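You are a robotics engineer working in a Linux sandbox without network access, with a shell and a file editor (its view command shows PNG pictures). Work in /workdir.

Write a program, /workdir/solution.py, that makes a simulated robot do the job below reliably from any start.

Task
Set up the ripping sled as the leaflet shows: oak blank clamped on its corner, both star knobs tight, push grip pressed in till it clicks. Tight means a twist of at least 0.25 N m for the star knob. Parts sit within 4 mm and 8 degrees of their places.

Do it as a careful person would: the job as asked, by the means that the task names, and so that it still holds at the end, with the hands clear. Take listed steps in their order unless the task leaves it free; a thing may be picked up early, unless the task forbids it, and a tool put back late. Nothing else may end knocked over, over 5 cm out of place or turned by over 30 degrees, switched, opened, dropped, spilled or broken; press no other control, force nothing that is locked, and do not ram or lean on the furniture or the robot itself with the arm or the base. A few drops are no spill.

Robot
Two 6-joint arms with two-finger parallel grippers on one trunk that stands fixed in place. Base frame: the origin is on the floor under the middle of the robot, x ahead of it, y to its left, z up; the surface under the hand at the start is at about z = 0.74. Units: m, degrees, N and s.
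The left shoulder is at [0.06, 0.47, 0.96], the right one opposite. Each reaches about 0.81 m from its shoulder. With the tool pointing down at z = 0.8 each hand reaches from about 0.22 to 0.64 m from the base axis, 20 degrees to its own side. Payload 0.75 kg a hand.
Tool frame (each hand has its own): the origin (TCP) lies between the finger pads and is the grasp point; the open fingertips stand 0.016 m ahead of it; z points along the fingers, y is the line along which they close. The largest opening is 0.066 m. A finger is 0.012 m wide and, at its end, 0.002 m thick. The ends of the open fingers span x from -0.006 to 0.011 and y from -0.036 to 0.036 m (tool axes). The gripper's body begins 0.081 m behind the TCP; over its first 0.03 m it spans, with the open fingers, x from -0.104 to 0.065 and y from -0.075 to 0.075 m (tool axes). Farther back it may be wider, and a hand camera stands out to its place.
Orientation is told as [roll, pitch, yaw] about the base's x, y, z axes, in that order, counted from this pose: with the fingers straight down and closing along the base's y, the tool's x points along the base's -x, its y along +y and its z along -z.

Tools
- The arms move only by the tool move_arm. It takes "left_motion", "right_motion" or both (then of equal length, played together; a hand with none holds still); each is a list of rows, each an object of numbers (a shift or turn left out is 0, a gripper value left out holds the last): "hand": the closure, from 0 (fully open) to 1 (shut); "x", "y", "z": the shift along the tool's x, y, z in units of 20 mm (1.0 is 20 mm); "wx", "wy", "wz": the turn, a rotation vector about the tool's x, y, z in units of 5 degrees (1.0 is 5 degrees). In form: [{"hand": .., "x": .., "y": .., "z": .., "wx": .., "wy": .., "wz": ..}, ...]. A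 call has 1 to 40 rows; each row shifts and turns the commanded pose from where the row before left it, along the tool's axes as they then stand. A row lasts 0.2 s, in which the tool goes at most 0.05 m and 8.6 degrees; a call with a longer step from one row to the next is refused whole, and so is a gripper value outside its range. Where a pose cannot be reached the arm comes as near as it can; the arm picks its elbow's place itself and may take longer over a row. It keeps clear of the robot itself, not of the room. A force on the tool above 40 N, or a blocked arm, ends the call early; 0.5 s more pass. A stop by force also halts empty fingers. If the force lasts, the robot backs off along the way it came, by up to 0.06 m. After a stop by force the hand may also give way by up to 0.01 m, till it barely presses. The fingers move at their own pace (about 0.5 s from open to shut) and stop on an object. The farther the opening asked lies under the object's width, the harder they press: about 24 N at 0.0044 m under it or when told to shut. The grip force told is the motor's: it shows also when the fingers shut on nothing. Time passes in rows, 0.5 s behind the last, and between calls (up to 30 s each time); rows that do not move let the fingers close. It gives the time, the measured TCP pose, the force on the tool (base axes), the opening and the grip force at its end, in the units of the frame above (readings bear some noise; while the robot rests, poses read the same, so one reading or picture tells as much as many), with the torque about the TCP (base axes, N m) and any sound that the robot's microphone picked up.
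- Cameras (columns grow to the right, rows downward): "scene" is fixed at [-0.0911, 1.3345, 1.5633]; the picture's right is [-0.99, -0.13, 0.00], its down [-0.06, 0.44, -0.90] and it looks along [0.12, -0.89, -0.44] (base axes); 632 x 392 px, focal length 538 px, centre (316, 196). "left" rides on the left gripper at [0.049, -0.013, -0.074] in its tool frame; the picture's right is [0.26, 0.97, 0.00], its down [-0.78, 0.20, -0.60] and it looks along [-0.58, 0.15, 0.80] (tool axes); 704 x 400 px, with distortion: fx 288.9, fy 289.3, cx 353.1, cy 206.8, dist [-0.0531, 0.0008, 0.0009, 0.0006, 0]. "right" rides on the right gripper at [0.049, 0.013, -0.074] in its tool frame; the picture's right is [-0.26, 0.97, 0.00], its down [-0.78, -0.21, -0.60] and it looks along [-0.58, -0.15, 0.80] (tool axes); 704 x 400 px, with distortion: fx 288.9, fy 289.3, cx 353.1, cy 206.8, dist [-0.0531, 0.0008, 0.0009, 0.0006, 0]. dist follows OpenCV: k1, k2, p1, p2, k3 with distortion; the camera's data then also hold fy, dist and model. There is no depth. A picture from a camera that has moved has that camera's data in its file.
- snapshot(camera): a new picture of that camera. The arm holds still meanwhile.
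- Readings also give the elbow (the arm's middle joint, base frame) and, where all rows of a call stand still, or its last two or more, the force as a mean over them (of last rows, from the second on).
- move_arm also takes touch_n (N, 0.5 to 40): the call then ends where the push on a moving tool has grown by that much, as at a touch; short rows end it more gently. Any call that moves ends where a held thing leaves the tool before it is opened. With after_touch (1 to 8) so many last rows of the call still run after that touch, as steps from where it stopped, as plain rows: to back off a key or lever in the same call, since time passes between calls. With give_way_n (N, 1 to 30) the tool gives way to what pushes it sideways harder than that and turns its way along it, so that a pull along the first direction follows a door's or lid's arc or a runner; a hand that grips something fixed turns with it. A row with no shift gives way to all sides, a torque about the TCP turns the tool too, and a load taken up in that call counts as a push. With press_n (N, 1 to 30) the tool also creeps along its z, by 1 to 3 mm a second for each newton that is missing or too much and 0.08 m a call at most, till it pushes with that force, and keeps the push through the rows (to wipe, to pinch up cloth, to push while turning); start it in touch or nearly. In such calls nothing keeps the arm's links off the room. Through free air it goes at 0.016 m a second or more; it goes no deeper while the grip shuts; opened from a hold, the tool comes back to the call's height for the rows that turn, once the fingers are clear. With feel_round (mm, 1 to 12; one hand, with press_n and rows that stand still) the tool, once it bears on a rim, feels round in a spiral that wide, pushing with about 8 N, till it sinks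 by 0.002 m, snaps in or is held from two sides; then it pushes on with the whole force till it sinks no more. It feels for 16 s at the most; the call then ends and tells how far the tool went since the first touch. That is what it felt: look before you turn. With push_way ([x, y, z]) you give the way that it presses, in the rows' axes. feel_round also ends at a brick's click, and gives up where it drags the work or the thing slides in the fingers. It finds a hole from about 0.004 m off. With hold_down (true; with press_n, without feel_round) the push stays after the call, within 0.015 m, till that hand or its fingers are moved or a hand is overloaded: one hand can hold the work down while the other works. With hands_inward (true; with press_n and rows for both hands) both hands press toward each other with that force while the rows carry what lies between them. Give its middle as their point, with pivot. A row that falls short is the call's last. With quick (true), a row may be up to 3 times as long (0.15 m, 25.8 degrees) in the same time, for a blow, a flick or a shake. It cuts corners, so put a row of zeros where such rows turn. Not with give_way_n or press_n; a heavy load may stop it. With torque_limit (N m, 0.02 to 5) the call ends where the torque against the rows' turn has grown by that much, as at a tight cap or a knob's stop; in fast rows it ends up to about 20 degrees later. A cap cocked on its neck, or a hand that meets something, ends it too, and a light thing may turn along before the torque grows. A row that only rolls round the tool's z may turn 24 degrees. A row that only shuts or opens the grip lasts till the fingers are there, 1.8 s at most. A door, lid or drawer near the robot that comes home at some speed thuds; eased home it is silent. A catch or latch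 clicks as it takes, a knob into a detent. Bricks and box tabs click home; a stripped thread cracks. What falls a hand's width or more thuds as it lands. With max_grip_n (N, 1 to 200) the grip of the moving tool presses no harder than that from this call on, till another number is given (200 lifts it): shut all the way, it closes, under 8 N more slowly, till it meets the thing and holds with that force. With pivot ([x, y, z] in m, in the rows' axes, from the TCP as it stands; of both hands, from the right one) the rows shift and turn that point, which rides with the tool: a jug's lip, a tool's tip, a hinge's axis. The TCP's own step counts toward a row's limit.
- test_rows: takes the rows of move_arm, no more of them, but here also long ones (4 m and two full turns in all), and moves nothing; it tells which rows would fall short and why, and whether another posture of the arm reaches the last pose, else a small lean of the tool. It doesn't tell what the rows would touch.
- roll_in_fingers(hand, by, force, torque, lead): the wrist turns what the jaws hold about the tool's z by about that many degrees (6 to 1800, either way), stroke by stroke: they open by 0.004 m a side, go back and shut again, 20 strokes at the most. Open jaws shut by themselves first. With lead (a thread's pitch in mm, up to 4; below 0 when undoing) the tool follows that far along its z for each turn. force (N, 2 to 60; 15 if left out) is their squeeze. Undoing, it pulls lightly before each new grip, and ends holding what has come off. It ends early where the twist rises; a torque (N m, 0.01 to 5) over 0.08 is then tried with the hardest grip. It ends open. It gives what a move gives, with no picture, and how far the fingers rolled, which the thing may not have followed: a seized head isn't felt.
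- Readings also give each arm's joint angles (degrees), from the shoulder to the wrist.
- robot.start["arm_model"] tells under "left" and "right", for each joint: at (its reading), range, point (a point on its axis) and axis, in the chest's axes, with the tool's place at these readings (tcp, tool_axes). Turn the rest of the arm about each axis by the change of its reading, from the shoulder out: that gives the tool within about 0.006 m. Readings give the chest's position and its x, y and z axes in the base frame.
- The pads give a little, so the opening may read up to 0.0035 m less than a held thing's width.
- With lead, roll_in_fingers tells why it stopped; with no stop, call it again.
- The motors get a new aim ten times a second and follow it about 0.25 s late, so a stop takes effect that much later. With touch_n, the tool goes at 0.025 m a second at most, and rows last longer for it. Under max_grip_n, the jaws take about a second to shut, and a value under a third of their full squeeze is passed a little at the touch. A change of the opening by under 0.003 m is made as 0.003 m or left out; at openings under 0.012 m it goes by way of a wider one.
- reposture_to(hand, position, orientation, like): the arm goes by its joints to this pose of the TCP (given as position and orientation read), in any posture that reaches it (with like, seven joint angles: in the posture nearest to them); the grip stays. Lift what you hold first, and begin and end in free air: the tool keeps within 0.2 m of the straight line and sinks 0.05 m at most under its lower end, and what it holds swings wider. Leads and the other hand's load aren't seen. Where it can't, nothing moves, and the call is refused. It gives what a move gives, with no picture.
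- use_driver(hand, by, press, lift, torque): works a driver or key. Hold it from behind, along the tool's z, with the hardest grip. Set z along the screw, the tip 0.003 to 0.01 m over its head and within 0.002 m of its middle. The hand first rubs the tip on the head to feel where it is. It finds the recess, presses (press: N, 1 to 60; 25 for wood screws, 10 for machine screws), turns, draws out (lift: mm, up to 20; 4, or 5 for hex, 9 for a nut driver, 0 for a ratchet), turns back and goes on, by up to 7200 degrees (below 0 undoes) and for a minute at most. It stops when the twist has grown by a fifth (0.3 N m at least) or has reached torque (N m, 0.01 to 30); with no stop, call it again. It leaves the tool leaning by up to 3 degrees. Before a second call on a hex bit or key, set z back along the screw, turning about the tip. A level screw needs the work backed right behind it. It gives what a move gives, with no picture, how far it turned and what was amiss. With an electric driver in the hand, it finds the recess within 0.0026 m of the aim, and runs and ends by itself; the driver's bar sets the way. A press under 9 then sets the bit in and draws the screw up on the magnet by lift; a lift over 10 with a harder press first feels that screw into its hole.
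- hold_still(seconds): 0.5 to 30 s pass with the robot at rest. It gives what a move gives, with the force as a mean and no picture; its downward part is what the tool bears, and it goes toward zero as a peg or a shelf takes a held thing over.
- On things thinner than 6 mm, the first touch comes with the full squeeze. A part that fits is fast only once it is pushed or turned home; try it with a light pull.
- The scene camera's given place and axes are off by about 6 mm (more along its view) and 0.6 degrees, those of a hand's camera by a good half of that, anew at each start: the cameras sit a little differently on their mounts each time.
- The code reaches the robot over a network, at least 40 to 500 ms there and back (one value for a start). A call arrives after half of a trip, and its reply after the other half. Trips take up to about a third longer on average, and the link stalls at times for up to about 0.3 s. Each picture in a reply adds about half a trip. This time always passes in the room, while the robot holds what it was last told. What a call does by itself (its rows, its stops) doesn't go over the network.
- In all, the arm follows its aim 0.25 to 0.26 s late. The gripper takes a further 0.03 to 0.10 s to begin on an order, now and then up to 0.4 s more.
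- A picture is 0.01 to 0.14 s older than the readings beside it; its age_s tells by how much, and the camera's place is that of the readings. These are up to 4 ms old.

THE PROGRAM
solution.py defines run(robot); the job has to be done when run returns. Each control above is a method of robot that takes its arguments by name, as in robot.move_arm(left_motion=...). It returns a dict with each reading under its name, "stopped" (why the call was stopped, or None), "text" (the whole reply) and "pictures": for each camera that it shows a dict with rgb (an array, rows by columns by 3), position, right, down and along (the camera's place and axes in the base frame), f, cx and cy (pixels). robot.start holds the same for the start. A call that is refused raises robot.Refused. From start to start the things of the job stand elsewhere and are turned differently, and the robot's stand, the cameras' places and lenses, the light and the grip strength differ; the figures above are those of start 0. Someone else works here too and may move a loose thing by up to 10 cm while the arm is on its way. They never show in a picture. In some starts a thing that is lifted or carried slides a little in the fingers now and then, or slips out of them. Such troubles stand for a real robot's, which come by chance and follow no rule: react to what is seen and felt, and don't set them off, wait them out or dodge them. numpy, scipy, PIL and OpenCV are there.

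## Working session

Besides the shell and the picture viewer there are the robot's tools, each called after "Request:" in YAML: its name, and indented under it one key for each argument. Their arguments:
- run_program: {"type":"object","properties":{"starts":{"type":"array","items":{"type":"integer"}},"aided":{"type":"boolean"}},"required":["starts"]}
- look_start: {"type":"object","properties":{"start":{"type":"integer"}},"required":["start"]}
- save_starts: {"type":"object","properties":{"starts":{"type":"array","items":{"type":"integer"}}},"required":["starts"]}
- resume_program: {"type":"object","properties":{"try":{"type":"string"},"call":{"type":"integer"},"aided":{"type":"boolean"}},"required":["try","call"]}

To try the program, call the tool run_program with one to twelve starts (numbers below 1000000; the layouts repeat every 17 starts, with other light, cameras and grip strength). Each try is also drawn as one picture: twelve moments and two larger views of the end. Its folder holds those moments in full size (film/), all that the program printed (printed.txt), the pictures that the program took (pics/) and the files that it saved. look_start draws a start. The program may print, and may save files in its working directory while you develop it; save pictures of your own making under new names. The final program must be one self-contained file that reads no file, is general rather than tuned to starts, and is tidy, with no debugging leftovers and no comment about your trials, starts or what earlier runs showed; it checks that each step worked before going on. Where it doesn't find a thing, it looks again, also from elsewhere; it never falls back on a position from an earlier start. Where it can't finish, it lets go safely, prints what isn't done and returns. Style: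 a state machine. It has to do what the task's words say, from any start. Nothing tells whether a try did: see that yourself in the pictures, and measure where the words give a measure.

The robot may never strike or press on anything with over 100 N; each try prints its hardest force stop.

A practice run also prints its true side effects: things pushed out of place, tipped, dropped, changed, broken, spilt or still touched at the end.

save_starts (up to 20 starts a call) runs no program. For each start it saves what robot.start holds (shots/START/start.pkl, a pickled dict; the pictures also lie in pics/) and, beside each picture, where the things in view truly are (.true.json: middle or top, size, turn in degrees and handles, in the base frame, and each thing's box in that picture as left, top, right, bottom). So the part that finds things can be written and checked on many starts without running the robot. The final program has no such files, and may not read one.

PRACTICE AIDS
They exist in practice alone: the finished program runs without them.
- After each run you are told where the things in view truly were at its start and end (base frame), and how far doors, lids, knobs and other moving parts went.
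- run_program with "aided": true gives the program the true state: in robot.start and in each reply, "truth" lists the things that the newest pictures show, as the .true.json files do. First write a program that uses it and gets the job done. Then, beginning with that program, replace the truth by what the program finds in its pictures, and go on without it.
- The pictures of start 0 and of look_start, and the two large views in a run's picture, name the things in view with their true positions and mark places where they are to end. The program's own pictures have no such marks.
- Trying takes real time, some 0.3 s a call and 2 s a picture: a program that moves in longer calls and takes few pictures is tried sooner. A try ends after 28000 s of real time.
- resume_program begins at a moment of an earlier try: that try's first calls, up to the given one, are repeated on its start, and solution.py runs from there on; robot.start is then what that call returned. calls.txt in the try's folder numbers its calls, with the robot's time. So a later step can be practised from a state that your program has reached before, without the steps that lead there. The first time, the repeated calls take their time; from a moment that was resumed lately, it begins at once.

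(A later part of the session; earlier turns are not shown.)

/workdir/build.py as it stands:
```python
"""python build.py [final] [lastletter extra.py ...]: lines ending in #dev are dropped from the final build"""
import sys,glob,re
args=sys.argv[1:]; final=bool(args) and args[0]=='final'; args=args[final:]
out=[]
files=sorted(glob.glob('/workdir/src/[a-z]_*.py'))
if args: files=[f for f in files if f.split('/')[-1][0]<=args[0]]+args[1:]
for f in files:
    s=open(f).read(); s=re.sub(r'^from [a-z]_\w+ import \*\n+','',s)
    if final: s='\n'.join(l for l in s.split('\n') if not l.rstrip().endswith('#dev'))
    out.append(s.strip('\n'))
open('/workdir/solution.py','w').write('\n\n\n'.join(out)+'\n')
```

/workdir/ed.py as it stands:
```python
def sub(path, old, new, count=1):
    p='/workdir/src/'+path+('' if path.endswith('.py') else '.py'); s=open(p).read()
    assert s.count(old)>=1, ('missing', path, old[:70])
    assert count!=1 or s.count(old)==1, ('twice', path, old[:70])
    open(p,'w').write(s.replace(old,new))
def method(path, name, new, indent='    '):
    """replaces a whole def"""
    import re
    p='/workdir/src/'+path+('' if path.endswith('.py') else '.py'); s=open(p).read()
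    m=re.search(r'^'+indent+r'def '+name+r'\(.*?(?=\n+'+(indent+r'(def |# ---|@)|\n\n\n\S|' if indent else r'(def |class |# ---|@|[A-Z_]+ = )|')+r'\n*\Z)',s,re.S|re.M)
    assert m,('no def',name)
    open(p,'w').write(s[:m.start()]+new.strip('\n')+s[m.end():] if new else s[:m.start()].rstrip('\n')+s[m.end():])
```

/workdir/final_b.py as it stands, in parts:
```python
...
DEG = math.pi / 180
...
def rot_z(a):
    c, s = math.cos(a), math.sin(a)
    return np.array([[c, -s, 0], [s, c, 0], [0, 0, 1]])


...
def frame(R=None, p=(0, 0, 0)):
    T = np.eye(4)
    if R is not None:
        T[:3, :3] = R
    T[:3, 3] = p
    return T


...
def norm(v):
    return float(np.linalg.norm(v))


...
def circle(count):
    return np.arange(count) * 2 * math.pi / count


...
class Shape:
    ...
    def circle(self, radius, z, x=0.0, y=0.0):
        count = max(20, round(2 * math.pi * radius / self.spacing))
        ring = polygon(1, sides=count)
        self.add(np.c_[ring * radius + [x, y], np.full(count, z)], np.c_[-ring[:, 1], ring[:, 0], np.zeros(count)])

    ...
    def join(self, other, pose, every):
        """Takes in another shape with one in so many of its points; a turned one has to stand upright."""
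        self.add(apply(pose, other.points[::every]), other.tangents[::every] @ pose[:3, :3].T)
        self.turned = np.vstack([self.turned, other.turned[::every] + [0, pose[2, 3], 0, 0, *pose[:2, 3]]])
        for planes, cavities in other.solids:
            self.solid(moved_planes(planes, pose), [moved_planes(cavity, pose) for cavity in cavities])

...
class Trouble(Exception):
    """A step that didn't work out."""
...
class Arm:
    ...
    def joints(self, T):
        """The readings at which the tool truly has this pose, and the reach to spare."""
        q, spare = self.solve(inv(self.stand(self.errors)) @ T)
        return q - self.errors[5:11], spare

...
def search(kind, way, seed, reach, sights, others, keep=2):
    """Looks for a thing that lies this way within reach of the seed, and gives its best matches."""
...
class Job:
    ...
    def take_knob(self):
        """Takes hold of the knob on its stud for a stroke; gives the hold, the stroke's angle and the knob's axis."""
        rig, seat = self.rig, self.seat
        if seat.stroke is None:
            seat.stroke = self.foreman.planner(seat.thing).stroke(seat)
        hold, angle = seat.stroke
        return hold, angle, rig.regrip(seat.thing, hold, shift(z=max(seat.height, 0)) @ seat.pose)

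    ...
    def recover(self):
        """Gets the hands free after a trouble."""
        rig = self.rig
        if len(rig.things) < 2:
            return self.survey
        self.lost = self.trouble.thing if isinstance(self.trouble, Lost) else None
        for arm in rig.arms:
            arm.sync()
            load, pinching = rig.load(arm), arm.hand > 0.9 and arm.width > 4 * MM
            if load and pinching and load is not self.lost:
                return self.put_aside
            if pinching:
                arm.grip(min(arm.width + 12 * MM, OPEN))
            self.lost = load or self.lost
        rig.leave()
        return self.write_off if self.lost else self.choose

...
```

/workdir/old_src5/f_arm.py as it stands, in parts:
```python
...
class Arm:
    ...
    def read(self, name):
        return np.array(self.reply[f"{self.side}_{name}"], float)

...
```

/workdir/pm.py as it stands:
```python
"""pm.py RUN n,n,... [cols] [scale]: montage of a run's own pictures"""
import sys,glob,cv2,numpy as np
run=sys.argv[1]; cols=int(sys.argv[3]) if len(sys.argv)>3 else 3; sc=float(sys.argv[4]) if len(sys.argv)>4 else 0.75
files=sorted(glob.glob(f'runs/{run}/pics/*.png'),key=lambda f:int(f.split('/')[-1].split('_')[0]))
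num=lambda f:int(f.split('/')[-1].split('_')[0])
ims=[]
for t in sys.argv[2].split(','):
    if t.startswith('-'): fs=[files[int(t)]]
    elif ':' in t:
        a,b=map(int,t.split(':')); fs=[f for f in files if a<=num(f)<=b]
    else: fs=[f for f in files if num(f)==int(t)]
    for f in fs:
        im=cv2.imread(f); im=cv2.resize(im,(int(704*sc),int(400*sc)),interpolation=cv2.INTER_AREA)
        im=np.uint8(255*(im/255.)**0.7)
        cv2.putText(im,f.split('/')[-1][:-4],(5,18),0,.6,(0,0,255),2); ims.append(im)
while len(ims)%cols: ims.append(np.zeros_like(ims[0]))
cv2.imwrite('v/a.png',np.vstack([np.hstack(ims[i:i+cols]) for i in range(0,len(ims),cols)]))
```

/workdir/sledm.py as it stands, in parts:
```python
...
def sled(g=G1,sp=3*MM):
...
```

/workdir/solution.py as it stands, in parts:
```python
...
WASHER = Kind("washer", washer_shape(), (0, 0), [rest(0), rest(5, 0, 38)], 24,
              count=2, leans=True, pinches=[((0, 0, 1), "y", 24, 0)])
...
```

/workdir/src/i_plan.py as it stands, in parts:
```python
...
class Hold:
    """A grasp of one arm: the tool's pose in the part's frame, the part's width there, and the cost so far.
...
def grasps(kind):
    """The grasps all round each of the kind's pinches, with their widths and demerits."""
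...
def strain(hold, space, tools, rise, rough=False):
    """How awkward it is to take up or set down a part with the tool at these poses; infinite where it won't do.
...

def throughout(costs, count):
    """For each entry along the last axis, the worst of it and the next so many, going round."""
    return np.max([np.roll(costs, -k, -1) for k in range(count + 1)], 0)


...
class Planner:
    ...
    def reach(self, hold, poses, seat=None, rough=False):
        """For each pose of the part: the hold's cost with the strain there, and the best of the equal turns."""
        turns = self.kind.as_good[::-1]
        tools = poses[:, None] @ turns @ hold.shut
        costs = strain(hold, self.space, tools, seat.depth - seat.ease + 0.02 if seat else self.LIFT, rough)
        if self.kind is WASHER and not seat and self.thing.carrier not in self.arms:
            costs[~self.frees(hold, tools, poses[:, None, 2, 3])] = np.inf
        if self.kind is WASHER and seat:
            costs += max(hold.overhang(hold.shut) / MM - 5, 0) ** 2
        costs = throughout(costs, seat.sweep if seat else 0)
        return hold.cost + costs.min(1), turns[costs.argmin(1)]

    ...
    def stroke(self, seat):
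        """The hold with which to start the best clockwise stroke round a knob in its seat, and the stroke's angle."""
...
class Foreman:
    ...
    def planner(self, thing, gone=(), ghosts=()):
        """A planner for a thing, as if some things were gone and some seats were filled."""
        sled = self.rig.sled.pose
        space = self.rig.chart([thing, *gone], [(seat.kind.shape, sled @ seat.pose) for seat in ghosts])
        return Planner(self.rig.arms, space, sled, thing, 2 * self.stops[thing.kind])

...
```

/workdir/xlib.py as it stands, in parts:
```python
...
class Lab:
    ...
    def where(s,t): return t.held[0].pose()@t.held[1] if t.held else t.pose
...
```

View /workdir/v/a.png

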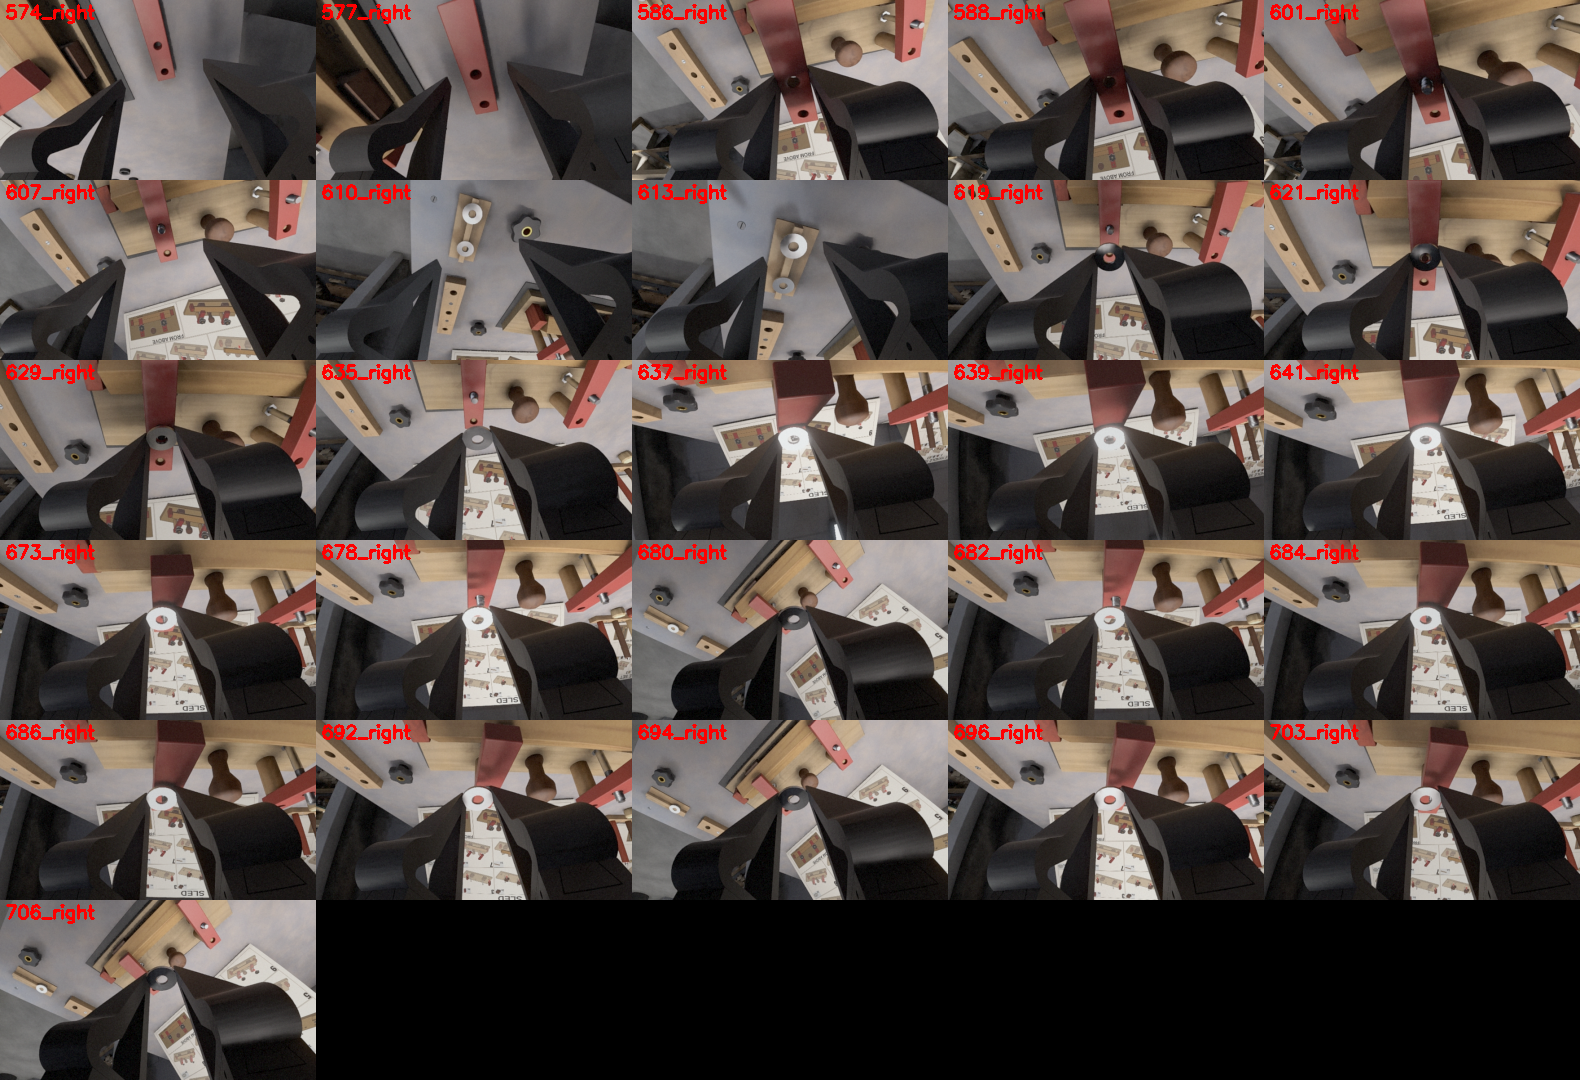

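```bash
cd /workdir && cat > pc.py <<'EOF'
"""pc.py RUN n,n,.. x0 y0 x1 y1 scale cols: crops"""
import sys,glob,cv2,numpy as np
run=sys.argv[1]; x0,y0,x1,y1=map(int,sys.argv[3:7]); sc=float(sys.argv[7]); cols=int(sys.argv[8])
ims=[]
for t in sys.argv[2].split(','):
    f=glob.glob(f'runs/{run}/pics/{int(t):03d}_*.png')[0]
    im=cv2.imread(f)[y0:y1,x0:x1]; im=cv2.resize(im,None,fx=sc,fy=sc,interpolation=cv2.INTER_CUBIC)
    im=np.uint8(255*(im/255.)**0.6); cv2.putText(im,t,(5,18),0,.6,(0,0,255),2); ims.append(im)
while len(ims)%cols: ims.append(np.zeros_like(ims[0]))
cv2.imwrite('v/a.png',np.vstack([np.hstack(ims[i:i+cols]) for i in range(0,len(ims),cols)]))
EOF
./py pc.py 048_start192 619,621,629,635,637,641,680,703 290 110 420 240 3 4; grep -n "def behold" -A75 src/j_rig.py
```

```text
233:    def behold(self, thing, sight):
234-        """Sets a held thing's pose in the fingers by a picture."""
235-        kind, others, prior = thing.kind, bodies(self.things, thing), thing.pose
236-        pad = inv(thing.local) @ shift(*PAD)
237-        cov = adjoint(pad) @ spread(1.2, 0.6, 1.2, 2, 5, 2) @ adjoint(pad).T
238-        slides = np.array([pad @ frame(rot_y(a * DEG), mm(x, 0, z)) @ inv(pad)
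239-                           for a in range(-36, 37, 6) for x in range(-12, 13, 3) for z in range(-9, 13, 3)])
240-        scores = scan(sight.view, kind.shape, inv(sight.camera) @ prior, slides, 11, 100)
241-        stayed, *slid = [lay_over(kind, prior @ slide, cov, [sight], others, (6, 4, 2, 1.2, 0.8, 0.8))
242-                         for slide in [np.eye(4)] + peaks(scores, slides, 3, 4 * MM)]
243-        least = np.clip(0.58, stayed.score + 0.1, stayed.score + 0.17)
244-        match = best([stayed] + [match for match in slid if match.score > least and match.evidence > stayed.evidence + 10])
245-        say("   behold" if match is stayed else "   SLID", kind.name, match.score, match.count, gap(prior @ pad, match.pose @ pad) / U6, [round(m.score, 2) for m in [stayed] + slid])  #dev
246-        shown("behold", (kind, match.pose))  #dev
247-        if match.merit > 0.42:
248-            thing.place(match.pose, thing.carrier)
249-
250-    def witness(self, thing, goal):
251-        """Sets a long held thing's pose by the other hand's picture of its end and the sled, which it hides from its own."""
252-        holder, arm, reach = thing.carrier, self.other(thing.carrier), thing.kind.cloud[:, 1].max()
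253-        end = min(apply(goal, [(0, reach, 0), (0, -reach, 0)]), key=lambda point: norm(point - arm.shoulder))
254-        hand = [(GRIPPER, holder.pose())]
255-        self.space = self.chart(extra=hand + [(thing.kind.shape, thing.pose)])
256-        arm.sync()
257-        for sight in self.tour(arm, end, [(0, 0, 0.18, 0, 0, -45)]):
258-            sled = self.fix(sight, 21)
259-            if sled is None:
260-                self.regain(arm)
261-                break
262-            match = best(lay_over(thing.kind, thing.pose @ shift(y=y), spread(2, 3, 2, 1.5, 2, 1.5), [sight],
263-                                  bodies(self.things, thing) + hand, (6, 4, 2, 1.2, 0.8, 0.8)) for y in mm(0, -5, 5, -10, 10))
264-            say("   witness", match.score, match.count, gap(thing.pose, match.pose) / U6, "z", (match.pose - thing.pose)[:3, 3] / MM)  #dev
265-            shown("witness", (thing.kind, match.pose))  #dev
266-            if match.merit > 0.5:
267-                thing.place(self.sled.pose @ inv(sled) @ match.pose, holder)
268-        self.remap()
269-
270-    def observe(self, thing, seated):
271-        """Looks at a held part and its seat, which is given in the sled's frame; gives the seat as the hand will find it."""
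272-        sight, sled = self.look(thing.carrier), None
273-        self.behold(thing, sight)
274-        if thing.kind is BLANK:
275-            self.witness(thing, self.sled.pose @ seated)
276-        else:
277-            sled = self.fix(sight, 9)
278-        return (self.sled.pose if sled is None else sled) @ seated
279-
280-    def is_seated(self, arm, thing, seated):
281-        """Looks at a part that was let go in its seat, which is given in the sled's frame, and notes where it truly is."""
282-        def near(pose, metres):
283-            off = gap(self.sled.pose @ seated, pose)
284-            return norm(off[:3]) < metres and norm(off[3:]) < 7 * DEG
285-
286-        self.use(arm)
287-        kind, sights = thing.kind, self.view(arm, thing, arm.pose()[:3, :3])
288-        if self.fix(sights[0], 21) is None:
289-            self.regain(arm)
290-        # From straight above, an end stop that leans in its pocket looks much like one that stands.
291-        for again in (False, True) if near(thing.pose, 10 * MM) and kind is not STOP else (True,):
292-            sights = sights + self.tour(arm, thing.middle, CLOSE_VIEWS) if again else sights
293-            goal, others = self.sled.pose @ seated, bodies(self.things, thing)
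294-            snug = lay_over(kind, goal, resting(kind, goal, 0.7, 2, 0.3, 0.5), sights, others, (3, 2, 1.2, 0.8))
295-            leaning = [goal @ frame(rot_y(a * DEG), mm(-a / 5, 0, 3 + abs(a) / 7)) for a in (-35, -10, 10, 35)]
296-            free = best(lay_over(kind, start, spread(2, 2, 2, 4, 4, 4), sights, others, (6, 4, 2, 1.2, 0.8))
297-                        for start in [goal, thing.pose, shift(z=8 * MM) @ goal] + leaning * (kind in (VEE, STOP)))
298-            say("   SEATED?", kind.name, snug.score, snug.count, gap(goal, snug.pose) / U6, "free", free.score, gap(goal, free.pose) / U6)  #dev
299-            shown("seated", (kind, (snug if snug.merit > free.merit - 0.1 else free).pose))  #dev
300-            least = max(0.42, free.merit - (0.1 if again or near(free.pose, 5 * MM) else 0.02))
301-            for match in (snug, free):
302-                if match.merit > least and near(match.pose, 3.2 * MM):
303-                    thing.place(match.pose, self.gauge, kind in (VEE, STOP, GRIP, POST, BLANK))
304-                    return True
305-            if free.merit > (0.45 if again else max(0.58, snug.merit + 0.22)):
306-                thing.place(free.pose)
307-                return False
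308-        raise Lost(thing)
```

View /workdir/v/a.png

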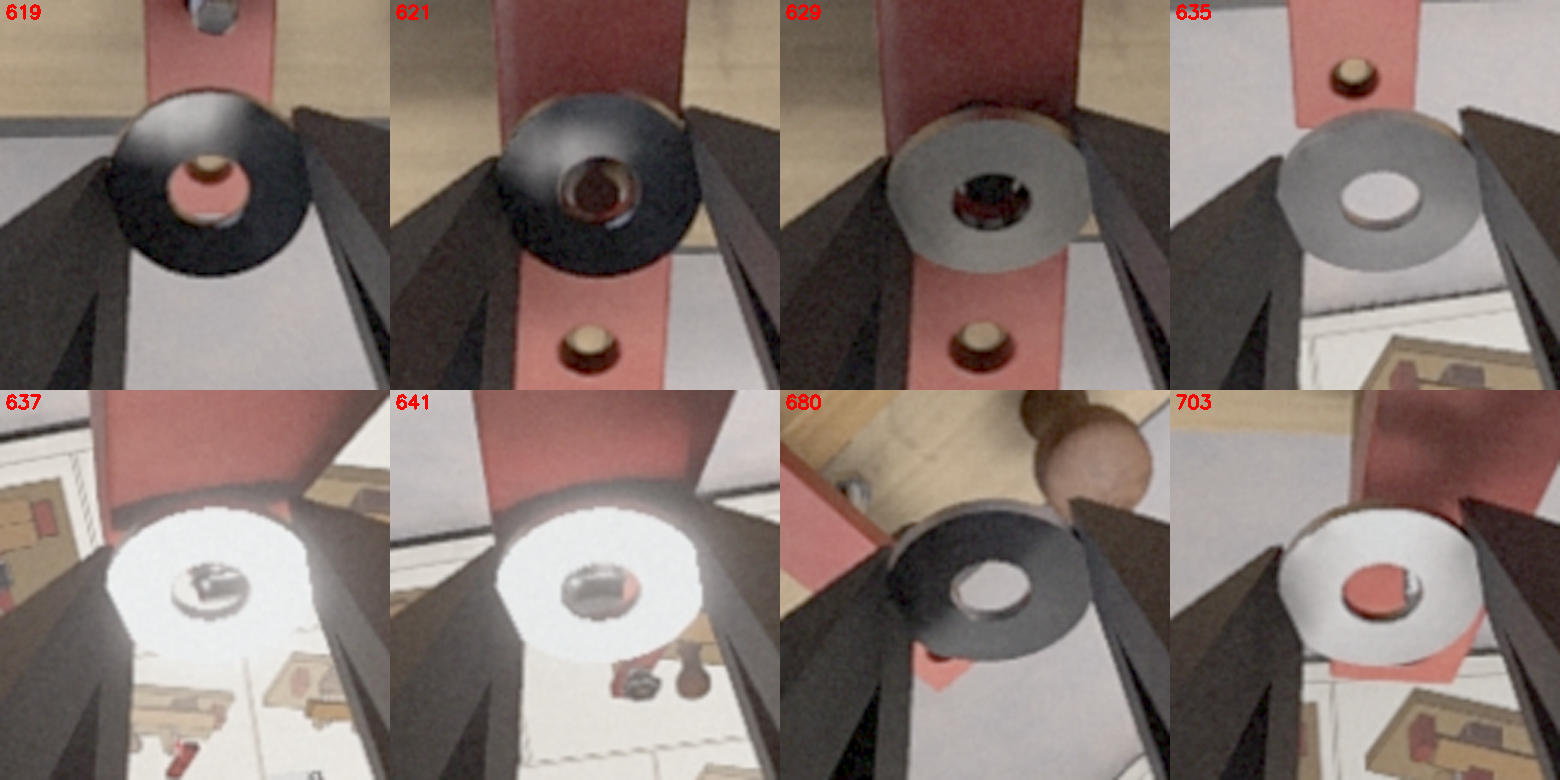

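```bash
cd /workdir && ./py pm.py 048_start192 708:883 6 0.38
```

```text
(no output)
```

View /workdir/v/a.png

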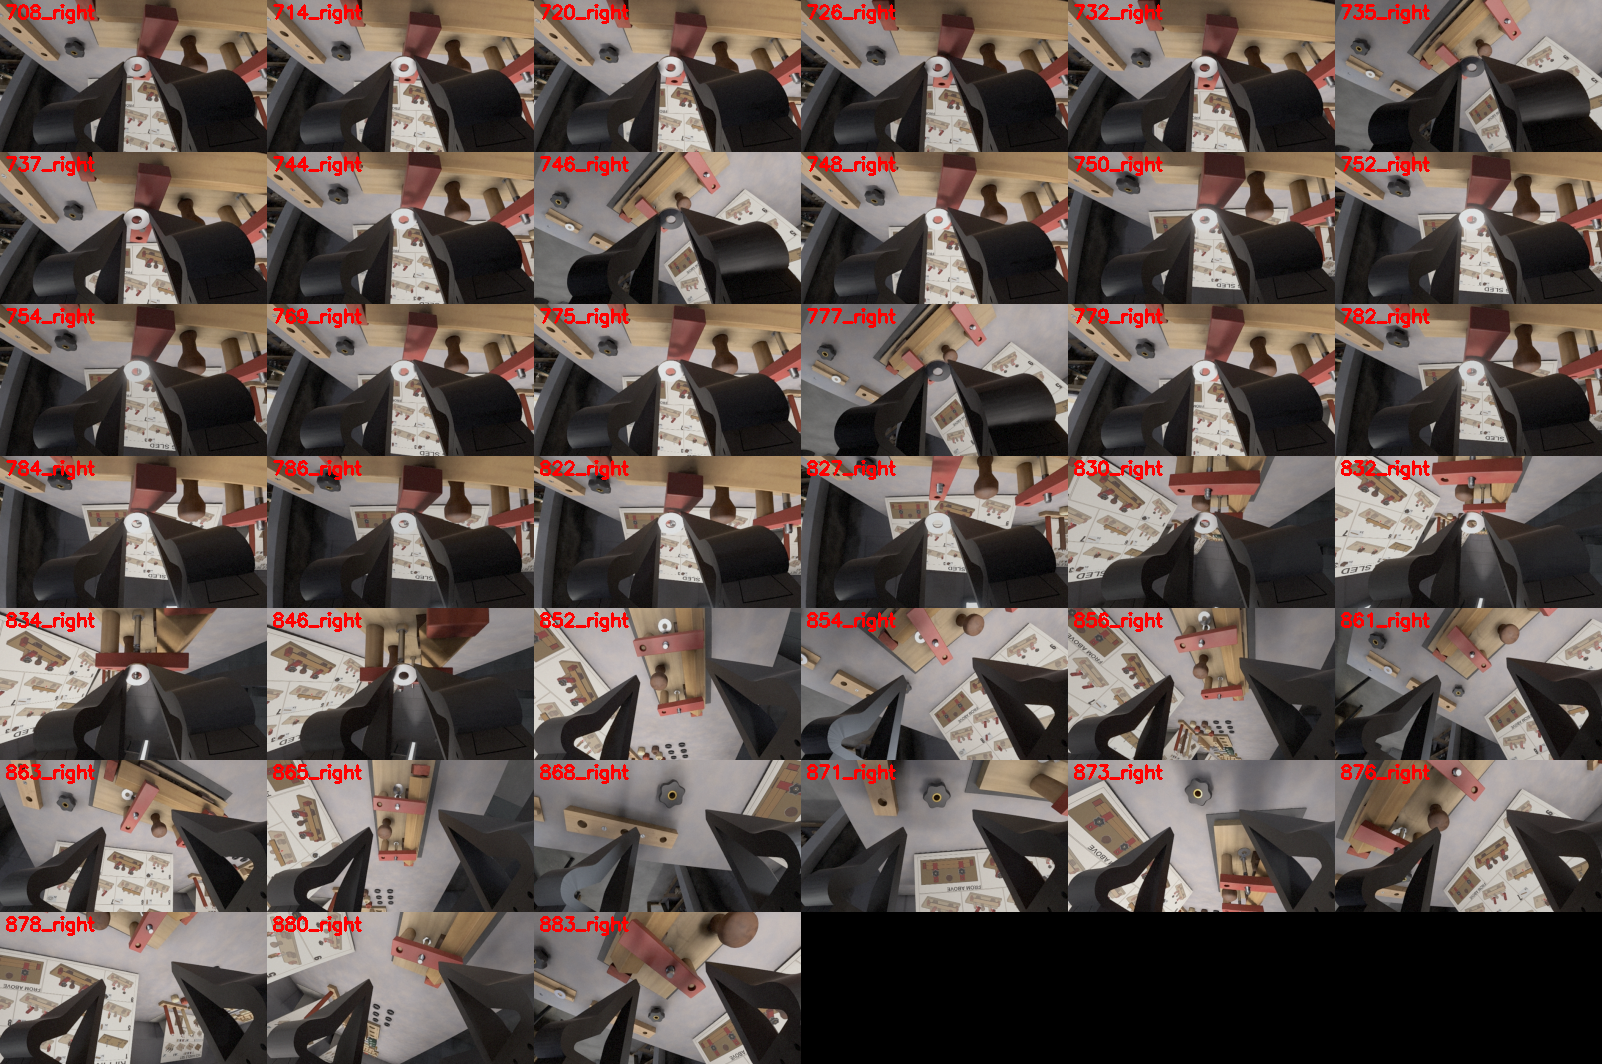

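```bash
cd /workdir && ./py pm.py 048_start192 885:937,1062:1232 7 0.33
```

```text
(no output)
```

View /workdir/v/a.png

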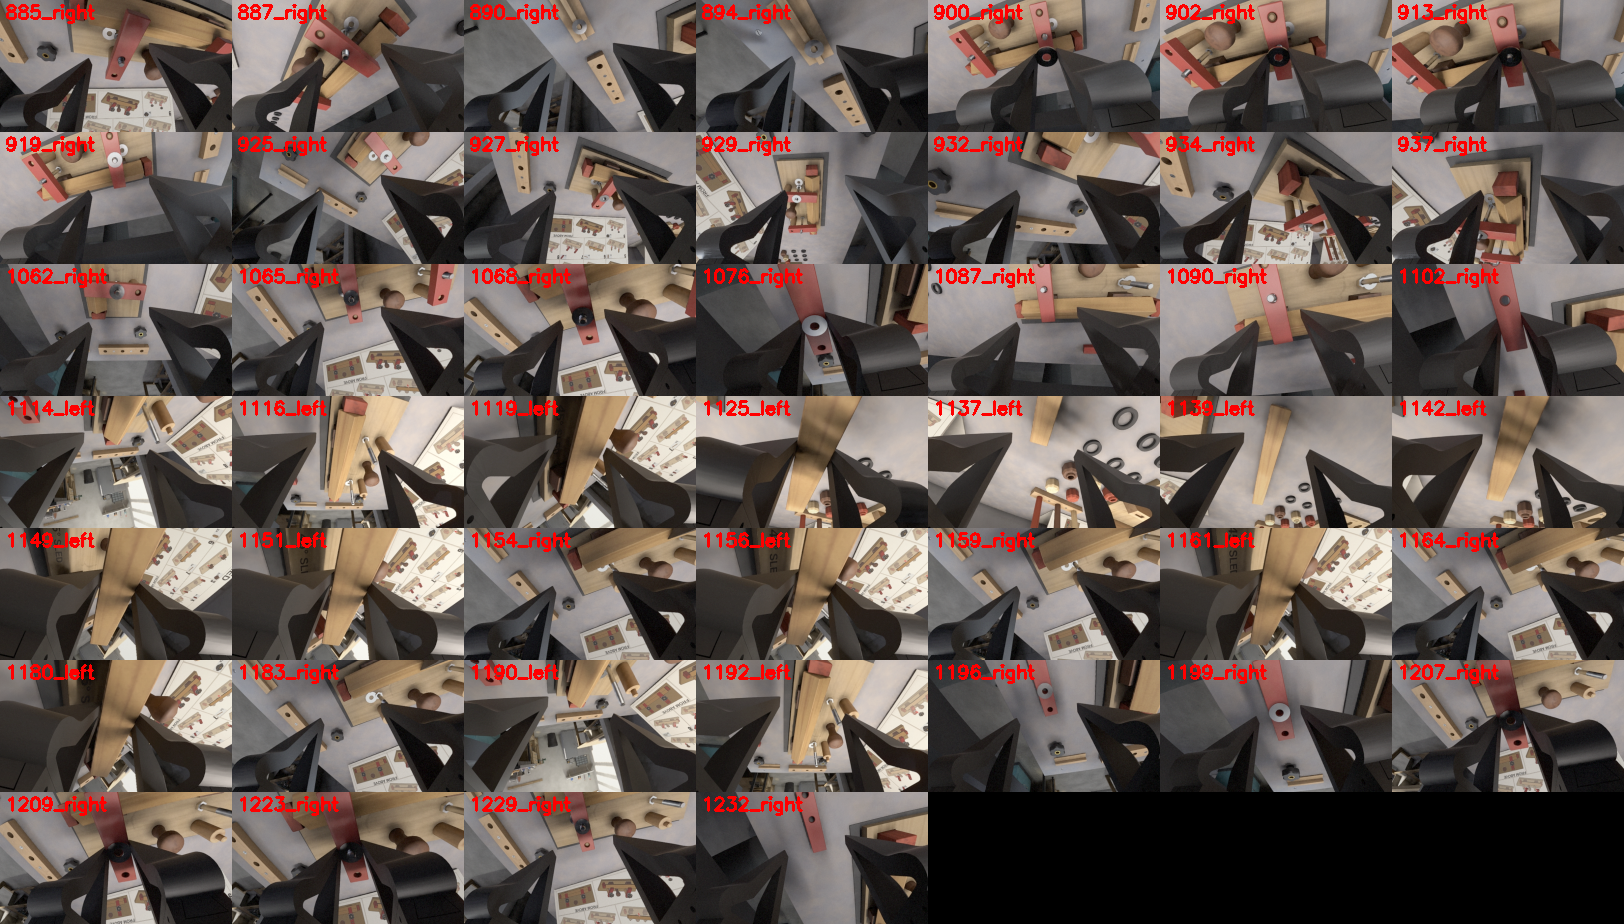

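```bash
cd /workdir && cat > e_str.py <<'EOF'
from ed import *
sub('i_plan', '''def throughout(costs, count):
    """For each entry along the last axis, the worst of it and the next so many, going round."""
    return np.max([np.roll(costs, -k, -1) for k in range(count + 1)], 0)
''', '''def throughout(arm, tools, costs, count):
    """For each of the tool's poses round a circle, the worst cost of turning on through so many more without a jerk."""
    q = arm.joints(tools)[0]
    smooth = np.abs(np.roll(q, -1, -2) - q).max(-1) < 2.5 * 2 * math.pi / costs.shape[-1]
    legs = np.where(smooth, np.maximum(costs, np.roll(costs, -1, -1)), np.inf)
    return np.max([np.roll(legs, -k, -1) for k in range(count)], 0)
''')
sub('i_plan', '''        costs = throughout(costs, seat.sweep if seat else 0)
''', '''        if seat and seat.sweep:
            costs = throughout(hold.arm, tools, costs, seat.sweep)
''')
method('i_plan', 'stroke', '''    def stroke(self, seat, shunned):
        """The hold with which to start the best clockwise stroke round a knob in its seat, and the stroke's angle."""
        pose, turns = self.sled @ seat.pose, np.array([frame(rot_z(-a)) for a in circle(36)])
        strokes = []
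        for arm, (grasp, width, _) in itertools.product(self.arms, grasps(self.kind)):
            tools = pose @ turns @ grasp
            costs = strain(Hold(arm, self.kind, grasp, width, 0), self.space, tools, 0.02)
            for failed in shunned:
                costs += 2.0 * (np.linalg.norm(tools - failed, axis=(1, 2)) < 0.4)
            for count in (4, 6, 9, 12, 15, 18, 24):
                worst = throughout(arm, tools, costs, count) + 40 / count
                strokes.append((Hold(arm, self.kind, turns[worst.argmin()] @ grasp, width, worst.min()), count * 10 * DEG))
        hold, angle = min(strokes, key=lambda stroke: stroke[0].cost)
        if hold.cost == np.inf:
            raise Trouble(f"no hand can turn the {self.kind.name}")
        return hold, angle
''')
sub('l_job', "self.foreman.planner(seat.thing).stroke(seat)\n", "self.foreman.planner(seat.thing).stroke(seat, self.foreman.shunned)\n")
sub('l_job', '''        self.lost = self.trouble.thing if isinstance(self.trouble, Lost) else None
''', '''        self.lost = self.trouble.thing if isinstance(self.trouble, Lost) else None
        if self.seat and self.seat.stroke:
            self.foreman.shunned.append(rig.sled.pose @ self.seat.pose @ self.seat.stroke[0].grasp)
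            self.seat.stroke = None
''')
EOF
./py e_str.py && grep -n "def stroke" -B2 -A20 src/i_plan.py | head -30; cat src/z_dev.py; grep -n "as_good" src/e_parts.py; grep -n "WASHER *=" -A8 src/e_parts.py
```

```text
291-        return other if other.cost + self.toll < plan.cost else plan
292-
293:    def stroke(self, seat, shunned):
294-        """The hold with which to start the best clockwise stroke round a knob in its seat, and the stroke's angle."""
295-        pose, turns = self.sled @ seat.pose, np.array([frame(rot_z(-a)) for a in circle(36)])
296-        strokes = []
297-        for arm, (grasp, width, _) in itertools.product(self.arms, grasps(self.kind)):
298-            tools = pose @ turns @ grasp
299-            costs = strain(Hold(arm, self.kind, grasp, width, 0), self.space, tools, 0.02)
300-            for failed in shunned:
301-                costs += 2.0 * (np.linalg.norm(tools - failed, axis=(1, 2)) < 0.4)
302-            for count in (4, 6, 9, 12, 15, 18, 24):
303-                worst = throughout(arm, tools, costs, count) + 40 / count
304-                strokes.append((Hold(arm, self.kind, turns[worst.argmin()] @ grasp, width, worst.min()), count * 10 * DEG))
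305-        hold, angle = min(strokes, key=lambda stroke: stroke[0].cost)
306-        if hold.cost == np.inf:
307-            raise Trouble(f"no hand can turn the {self.kind.name}")
308-        return hold, angle
309-
310-
311-class Foreman:
312-    """Settles which part is moved next, and where to."""
313-
import pickle, io, time, traceback, os  #dev
ALL = {kind.name: kind for kind in KINDS + [SLED]}  #dev
RESUME = None  #dev
def PATCH(job):  #dev
    for seat in sum(job.steps, []): seat.__dict__.setdefault("misses", 0)  #dev
    if job.plan.hold: job.plan.hold.__dict__.setdefault("shallow", False)  #dev
    if not hasattr(job.rig, "missing"): job.rig.missing = [Thing(job.missed[0], shift(*job.missed[1]) @ shift(*-job.missed[0].middle))] if job.missed else []  #dev
class Saver(pickle.Pickler):  #dev
    def persistent_id(self, o):  #dev
        if isinstance(o, Kind): return o.name  #dev
        if isinstance(o, (Space, Trouble, Sight)): return "none"  #dev
        if isinstance(o, dict) and "pictures" in o: return "reply"  #dev
        if o is LOG["robot"]: return "robot"  #dev
        if o is LOG.get("clutter") or o is LOG.get("bare"): return "clutter" if o is LOG["clutter"] else "bare"  #dev
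class Loader(pickle.Unpickler):  #dev
    def persistent_load(self, name): return ALL.get(name) or LOG.get(name)  #dev
    def find_class(self, module, name): return globals()[name] if name in globals() and name[0].isupper() else super().find_class(module, name)  #dev
def flat(o):  #dev
    return type(o).__name__, o.__dict__  #dev
def rebuild(name):  #dev
    return globals()[name].__new__(globals()[name])  #dev
def keep(job, state):  #dev
    import sys, types  #dev
    module = sys.modules.setdefault(Job.__module__, types.ModuleType(Job.__module__)); module.__dict__.update({k: v for k, v in globals().items() if isinstance(v, type)})  #dev
    LOG["clutter"], LOG["bare"] = job.rig.clutter, job.rig.bare  #dev
    f = io.BytesIO(); Saver(f).dump(job); LOG.setdefault("keeps", {})[LOG["count"]] = (state.__name__, f.getvalue())  #dev
def tell_plan(plan):  #dev
    tilt = lambda T: round(math.degrees(math.acos(min(1, -T[2, 2]))))  #dev
    say("PLAN", plan.thing.kind.name, plan.thing.middle / MM, plan.hold.arm.side, "tilt", tilt(plan.thing.pose @ plan.hold.grasp), ">" if plan.seat else "~", tilt(plan.target @ plan.hold.grasp), "pad", apply(plan.hold.grasp, PAD) / MM, "cost", float(plan.cost), "to", plan.target[:3, 3] / MM)  #dev
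def debug(robot):  #dev
    LOG["robot"], LOG["reply"] = robot, robot.start; t0 = time.process_time()  #dev
    if not RESUME:  #dev
        job = Job(robot); state = job.survey  #dev
    else:  #dev
        old = min((pickle.load(open(f"/workdir/v/ck/{name}.pkl", "rb")) for name in RESUME), key=lambda old: abs(old["clock"] - robot.start["clock"])); LOG.update(clutter=old["clutter"], bare=old["bare"], count=old["call"])  #dev
        job = Loader(io.BytesIO(old["data"])).load(); PATCH(job); job.rig.remap(); state = getattr(job, old["state"]); say("RESUMED", old["call"], old["clock"], robot.start["clock"])  #dev
    try:  #dev
        job.run(state)  #dev
    except Exception:  #dev
        say("CRASH", traceback.format_exc())  #dev
    finally:  #dev
        say("END cpu", round(time.process_time() - t0), "t", round(LOG.get("clock", 0)))  #dev
        del LOG["robot"], LOG["reply"]; pickle.dump(LOG, open("log.pkl", "wb")); open("log.txt", "w").write("\n".join(LOG["text"]) + "\n")  #dev
        print("\n".join(line[:150] for line in LOG["text"] if any(w in line for w in ("TROUBLE", "END", "NOT IN", "REFUSED", "SLID", "TWIST")) ) + "".join(line[-700:] for line in LOG["text"] if "CRASH" in line))  #dev
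153:        self.as_good = np.array([frame(rot_z(a)) for a in circle(24)]) if rim else self.alike
176:WASHER = Kind("washer", washer_shape(), (0, 0), [rest(0), rest(5, 0, 38)], 24,
177-              count=2, leans=True, pinches=[((0, 0, 1), "y", 24, 0)])
178-KNOB = Kind("star knob", knob_shape(), (0, 0), [rest(0), rest(8.4, 0, 60), rest(19, 0, 90), rest(23, 180)], 6,
179-            count=2, rim=True, pinches=[((0, 0, 18), "y", 38.5, 0), ((0, 0, 15.5), "y", 38.5, 3), ((0, 0, 3), "y", 18, 1)])
180-KINDS = [BLANK, RACK, RAIL, BAR, VEE, STOP, POST, GRIP, KNOB, WASHER]
```

```bash
cd /workdir && cat > t91.py <<'EOF'
import glob,re,sys
for f in sorted(glob.glob('runs/0[34][0-9]_*/log.txt')):
    run=f.split('/')[1]
    if int(run[:3])<36: continue
    L=open(f).read().split('\n'); cur=None; out=[]
    for l in L:
        m=re.search(r'PLAN (\w+)',l)
        if m: cur=m.group(1)
        if cur=='washer':
            m=re.match(r'\[(\d+)\] +(NOT IN|IN) (.*)',l)
            if m: out.append(f"{m.group(1)}{'+' if m.group(2)=='IN' else '-'}{m.group(3).split('enough')[0] if m.group(2)!='IN' else ''}")
            if 'SLID' in l: out.append('slid')
            if 'TROUBLE' in l: out.append(l[:60])
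    if len(out)>2: print(run,' '.join(out)[:700])
    else: print(run,len(out))
EOF
grep -m3 "PLAN" runs/047_start183/log.txt; ./py t91.py
```

```text
[82] PLAN clamp bar [640.5 -81.5 743.3] right tilt 36 ~ 36 pad [-22.  -0.  12.] cost 15.68 to [ 429.  -300.   737.5]
[102] PLAN clamp bar [ 437.2 -298.8  799.5] right tilt 35 ~ 35 pad [-34.6  -0.3   9.9] cost 9.17 to [349.   53.9 737.5]
[112] PLAN vee block [443.7 155.3 752.5] left tilt 18 > 18 pad [ 0.  0. 15.] cost 1.75 to [460.8  -3.5 750.5]
036_start146 2
037_start153 554+ 588-[-0.3  0.4  7.2] [ 1.   2.3 -0.1] 607-[0.4 0.  7.3] [-0.1  0.2 -0.3] 628-[0.3 0.8 7.3] [-0.2  0.1  0. ] 648-[0.9 0.1 7.6] [ 0.4  1.4 -0.4] 668-[0.5 0.7 7.6] [-0.4  0.2  0.2] 680-[-0.5 -0.3  7.9] [0.6 0.7 0.1] 699-[0.7 0.1 8.1] [0.3 0.3 0.4] [699] TROUBLE the washer doesn't go in  719-[0.  0.2 8. ] [-0.4  0.5  0.2] 738-[ 2.4  2.4 10.5] [0.2 1.  0.5] 757-[-0.5  0.9  9.2] [-0.4 -1.3 -0.6] [759] TROUBLE the right arm is kept from its way  779-[ 0.8  0.4 10.2] [ 0.6 -0.1 -0.2] 799-[-0.4 -0.2  9. ] [0.5 0.6 0.1] 818-[ 0.2  1.5 10.3] [0.5 0.6 0. ] 837-[-0.1 -0.8  8.9] [0.4 1.1 0.5] 856-[-0.  -0.6  8.8] [ 0.2 -0.8 -0.5] 869-[-0.8 -0.7  9. ] [ 0.6 -0.2 -0.1] 888-[-0.2 -0.7  8.8] [ 0.4 -0.4  
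037_start154 2
037_start155 532+ [549] TROUBLE stopped in row 6 (right hand): the held thing  595+
037_start156 2
037_start157 556+ 587-[0.2 0.2 6.5] [ 0.1 -0.2  0.4] 607-[0.2 0.  6.6] [0.3 0.5 0.3] 622-[0.3 0.4 6.6] [-0.2 -0.1 -0.6] 642-[ 0.4 -0.3  6.6] [-0.   0.9 -0.2] 661+
037_start158 0
038_start146 0
038_start158 0
039_start153 1
040_start159 2
040_start160 2
040_start161 532+ 562-[1.9 1.4 9.9] [ 0.8 -2.8  0. ] 581-[-0.1  0.4  7.7] [-0.3 -0.3  0.4] 596-[0.1 0.3 7.7] [ 0.1 -0.4 -0.6] 616-[-0.4  0.4  7.8] [-1.1  0.4  0.2] 633-[ 3.7  0.2 11.6] [-0.3 -0.1 -0.6] 651-[-0.3  0.1  8. ] [-0.8 -0.  -0. ] 669-[-0.1  1.2 10.3] [-0.  -0.2 -0.1] [669] TROUBLE the washer doesn't go in  690-[ 0.2 -0.1  8.3] [-0.6  0.6 -1. ] 710-[ 0.2 -0.3  8. ] [-1.1 -0.  -0.9] 730-[0.3 0.2 8.1] [-0.7  0.7 -0.6] 747-[0.4 0.  7.9] [-1.1  0.4  0.1] 763-[ 2.7  1.8 11.3] [-0.2 -0.2  0.1] 776-[ 0.2 -0.6  8.1] [-1.5  0.  -0.2] 793-[ 0.3 -0.2  8.2] [-0.8 -0.5 -0.4] [793] TROUBLE the washer doesn't go in  809-[-0.   0.2  8.3] [-0.8 -0.6 -0.3] 822-[0.4 0.8 8.2] [-0.6 -0.2  0.5] 838-[0.6 0.7 8.1] [-0.
040_start162 2
040_start163 2
040_start164 2
041_start161 1
042_start161 0
043_start159 0
044_start165 2
044_start166 2
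044_start167 532+ [554] TROUBLE stopped in row 5 (right hand): the held thing  623+
044_start168 2
044_start169 2
044_start170 2
047_start183 2
047_start184 2
047_start185 2
047_start186 2
047_start187 2
047_start188 2
```

```bash
cd /workdir && cat > x8.py <<'EOF'
_keep = keep  #dev
def keep(job, state):  #dev
    _keep(job, state)  #dev
    if job.seat and job.seat.kind is WASHER and (job.troubles >= 1 or job.searches): raise KeyError("dev stop")  #dev
EOF
python build.py z x8.py && tail -8 solution.py && python -c "import solution"
```

```text
        del LOG["robot"], LOG["reply"]; pickle.dump(LOG, open("log.pkl", "wb")); open("log.txt", "w").write("\n".join(LOG["text"]) + "\n")  #dev
        print("\n".join(line[:150] for line in LOG["text"] if any(w in line for w in ("TROUBLE", "END", "NOT IN", "REFUSED", "SLID", "TWIST")) ) + "".join(line[-700:] for line in LOG["text"] if "CRASH" in line))  #dev


_keep = keep  #dev
def keep(job, state):  #dev
    _keep(job, state)  #dev
    if job.seat and job.seat.kind is WASHER and (job.troubles >= 1 or job.searches): raise KeyError("dev stop")  #dev
```

Request:
run_program:
  starts: [190,192]

```text
start 190: the program ran to its end; ended at 2081 s after 1269 calls; force stops 0; side effects: none; picture: runs/050_start190/film.png
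truly, at the start (base frame, m): vee block middle [0.507, 0.344, 0.755], turned 71.0 degrees; end stop middle [0.383, 0.112, 0.766], turned -74.0 degrees; heel post middle [0.474, -0.408, 0.777], turned 2.0 degrees; clamp bar middle [0.531, 0.258, 0.748], turned -52.0 degrees; washer middle [0.382, -0.362, 0.753], turned -85.0 degrees; vee block middle [0.471, 0.131, 0.755], turned -92.0 degrees; end stop middle [0.417, 0.19, 0.766], turned 136.0 degrees; heel post middle [0.356, -0.137, 0.777], turned 100.0 degrees; clamp bar middle [0.656, 0.204, 0.748], turned -57.0 degrees; washer middle [0.434, -0.362, 0.753], turned -95.0 degrees; short oak blank middle [0.416, -0.169, 0.755], turned -84.0 degrees; star knob middle [0.571, -0.287, 0.751], turned -95.0 degrees; star knob middle [0.498, -0.303, 0.751], turned 48.0 degrees; push grip middle [0.713, -0.284, 0.755], turned -21.0 degrees; ripping sled middle [0.542, -0.075, 0.79], turned -90.0 degrees
truly, at the end (base frame, m): end stop middle [0.498, -0.209, 0.773], turned -91.0 degrees; heel post middle [0.576, -0.012, 0.785], turned -75.0 degrees; clamp bar middle [0.539, -0.011, 0.818], turned -90.0 degrees; vee block middle [0.499, -0.151, 0.768], turned 89.0 degrees; end stop middle [0.502, 0.049, 0.773], turned -91.0 degrees; heel post middle [0.574, -0.152, 0.785], turned 25.0 degrees; clamp bar middle [0.536, -0.152, 0.818], turned -90.0 degrees; washer middle [0.541, -0.151, 0.827], turned 68.0 degrees; short oak blank middle [0.5, -0.081, 0.79], turned 89.0 degrees; star knob middle [0.54, -0.151, 0.84], turned -74.0 degrees; star knob middle [0.543, -0.011, 0.84], turned -85.0 degrees; push grip middle [0.57, -0.082, 0.787], turned -115.0 degrees; rubber ring middle [0.588, 0.468, 0.744], turned -90.0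 degrees; rubber ring middle [0.588, 0.4, 0.744], turned -90.0 degrees; rubber ring middle [0.588, 0.332, 0.744], turned -90.0 degrees; rubber ring middle [0.652, 0.468, 0.744], turned -90.0 degrees
The sled is set up.
[101] TROUBLE the vee block isn't where it was 
[243]    NOT IN [4.8 1.4 7.1] [-2.5 -5.   0.4] enough 6.50
[271]    SLID end stop 0.62 89 [ 3.6 -0.2 10.9 -0.2 12.9  0.2] [0.51, 0.6, 0.62, 0.55]
[281] TROUBLE the end stop isn't where it was 
[926]    TWIST 0.50 after 36.70 in all 2243.25
[1250]    TWIST 0.55 after 9.52 in all 2210.78
[1265]    TWIST 0.52 after 7.90 in all 2251.15
[1269] END cpu 148 t 2081

start 192: the program ran to its end; ended at 2074 s after 1066 calls; force stops 0; side effects: none; picture: runs/050_start192/film.png
truly, at the start (base frame, m): vee block middle [0.42, 0.288, 0.755], turned -92.0 degrees; end stop middle [0.63, 0.143, 0.766], turned 128.0 degrees; heel post middle [0.643, -0.132, 0.777], turned -36.0 degrees; clamp bar middle [0.535, 0.123, 0.748], turned 67.0 degrees; washer middle [0.322, -0.36, 0.753], turned -90.0 degrees; vee block middle [0.319, 0.221, 0.755], turned -49.0 degrees; end stop middle [0.414, 0.217, 0.766], turned -13.0 degrees; heel post middle [0.394, -0.277, 0.777], turned 38.0 degrees; clamp bar middle [0.632, 0.224, 0.748], turned -93.0 degrees; washer middle [0.37, -0.358, 0.753], turned -94.0 degrees; short oak blank middle [0.318, -0.071, 0.755], turned -96.0 degrees; star knob middle [0.322, -0.29, 0.751], turned 118.0 degrees; star knob middle [0.573, -0.28, 0.751], turned 8.0 degrees; push grip middle [0.631, 0.004, 0.755], turned 16.0 degrees; ripping sled middle [0.492, -0.075, 0.79], turned -90.0 degrees; rubber ring middle [0.538, 0.332, 0.744], turned -90.0 degrees
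truly, at the end (base frame, m): vee block middle [0.449, -0.154, 0.768], turned -89.0 degrees; end stop middle [0.45, -0.212, 0.773], turned 91.0 degrees; clamp bar middle [0.487, -0.153, 0.818], turned -87.0 degrees; washer middle [0.491, -0.153, 0.827], turned 100.0 degrees; vee block middle [0.446, -0.013, 0.768], turned 91.0 degrees; heel post middle [0.524, -0.152, 0.785], turned 99.0 degrees; clamp bar middle [0.484, -0.013, 0.818], turned -88.0 degrees; washer middle [0.488, -0.013, 0.827], turned 87.0 degrees; short oak blank middle [0.448, -0.085, 0.79], turned -89.0 degrees; star knob middle [0.491, -0.152, 0.84], turned 26.0 degrees; star knob middle [0.488, -0.012, 0.84], turned -40.0 degrees; push grip middle [0.517, -0.082, 0.787], turned 143.0 degrees
The sled is set up.
[753]    TWIST 0.50 after 37.48 in all 2206.72
[1046]    TWIST 0.55 after 5.30 in all 2198.36
[1062]    TWIST 0.59 after 11.46 in all 2218.18
[1066] END cpu 106 t 2074
```

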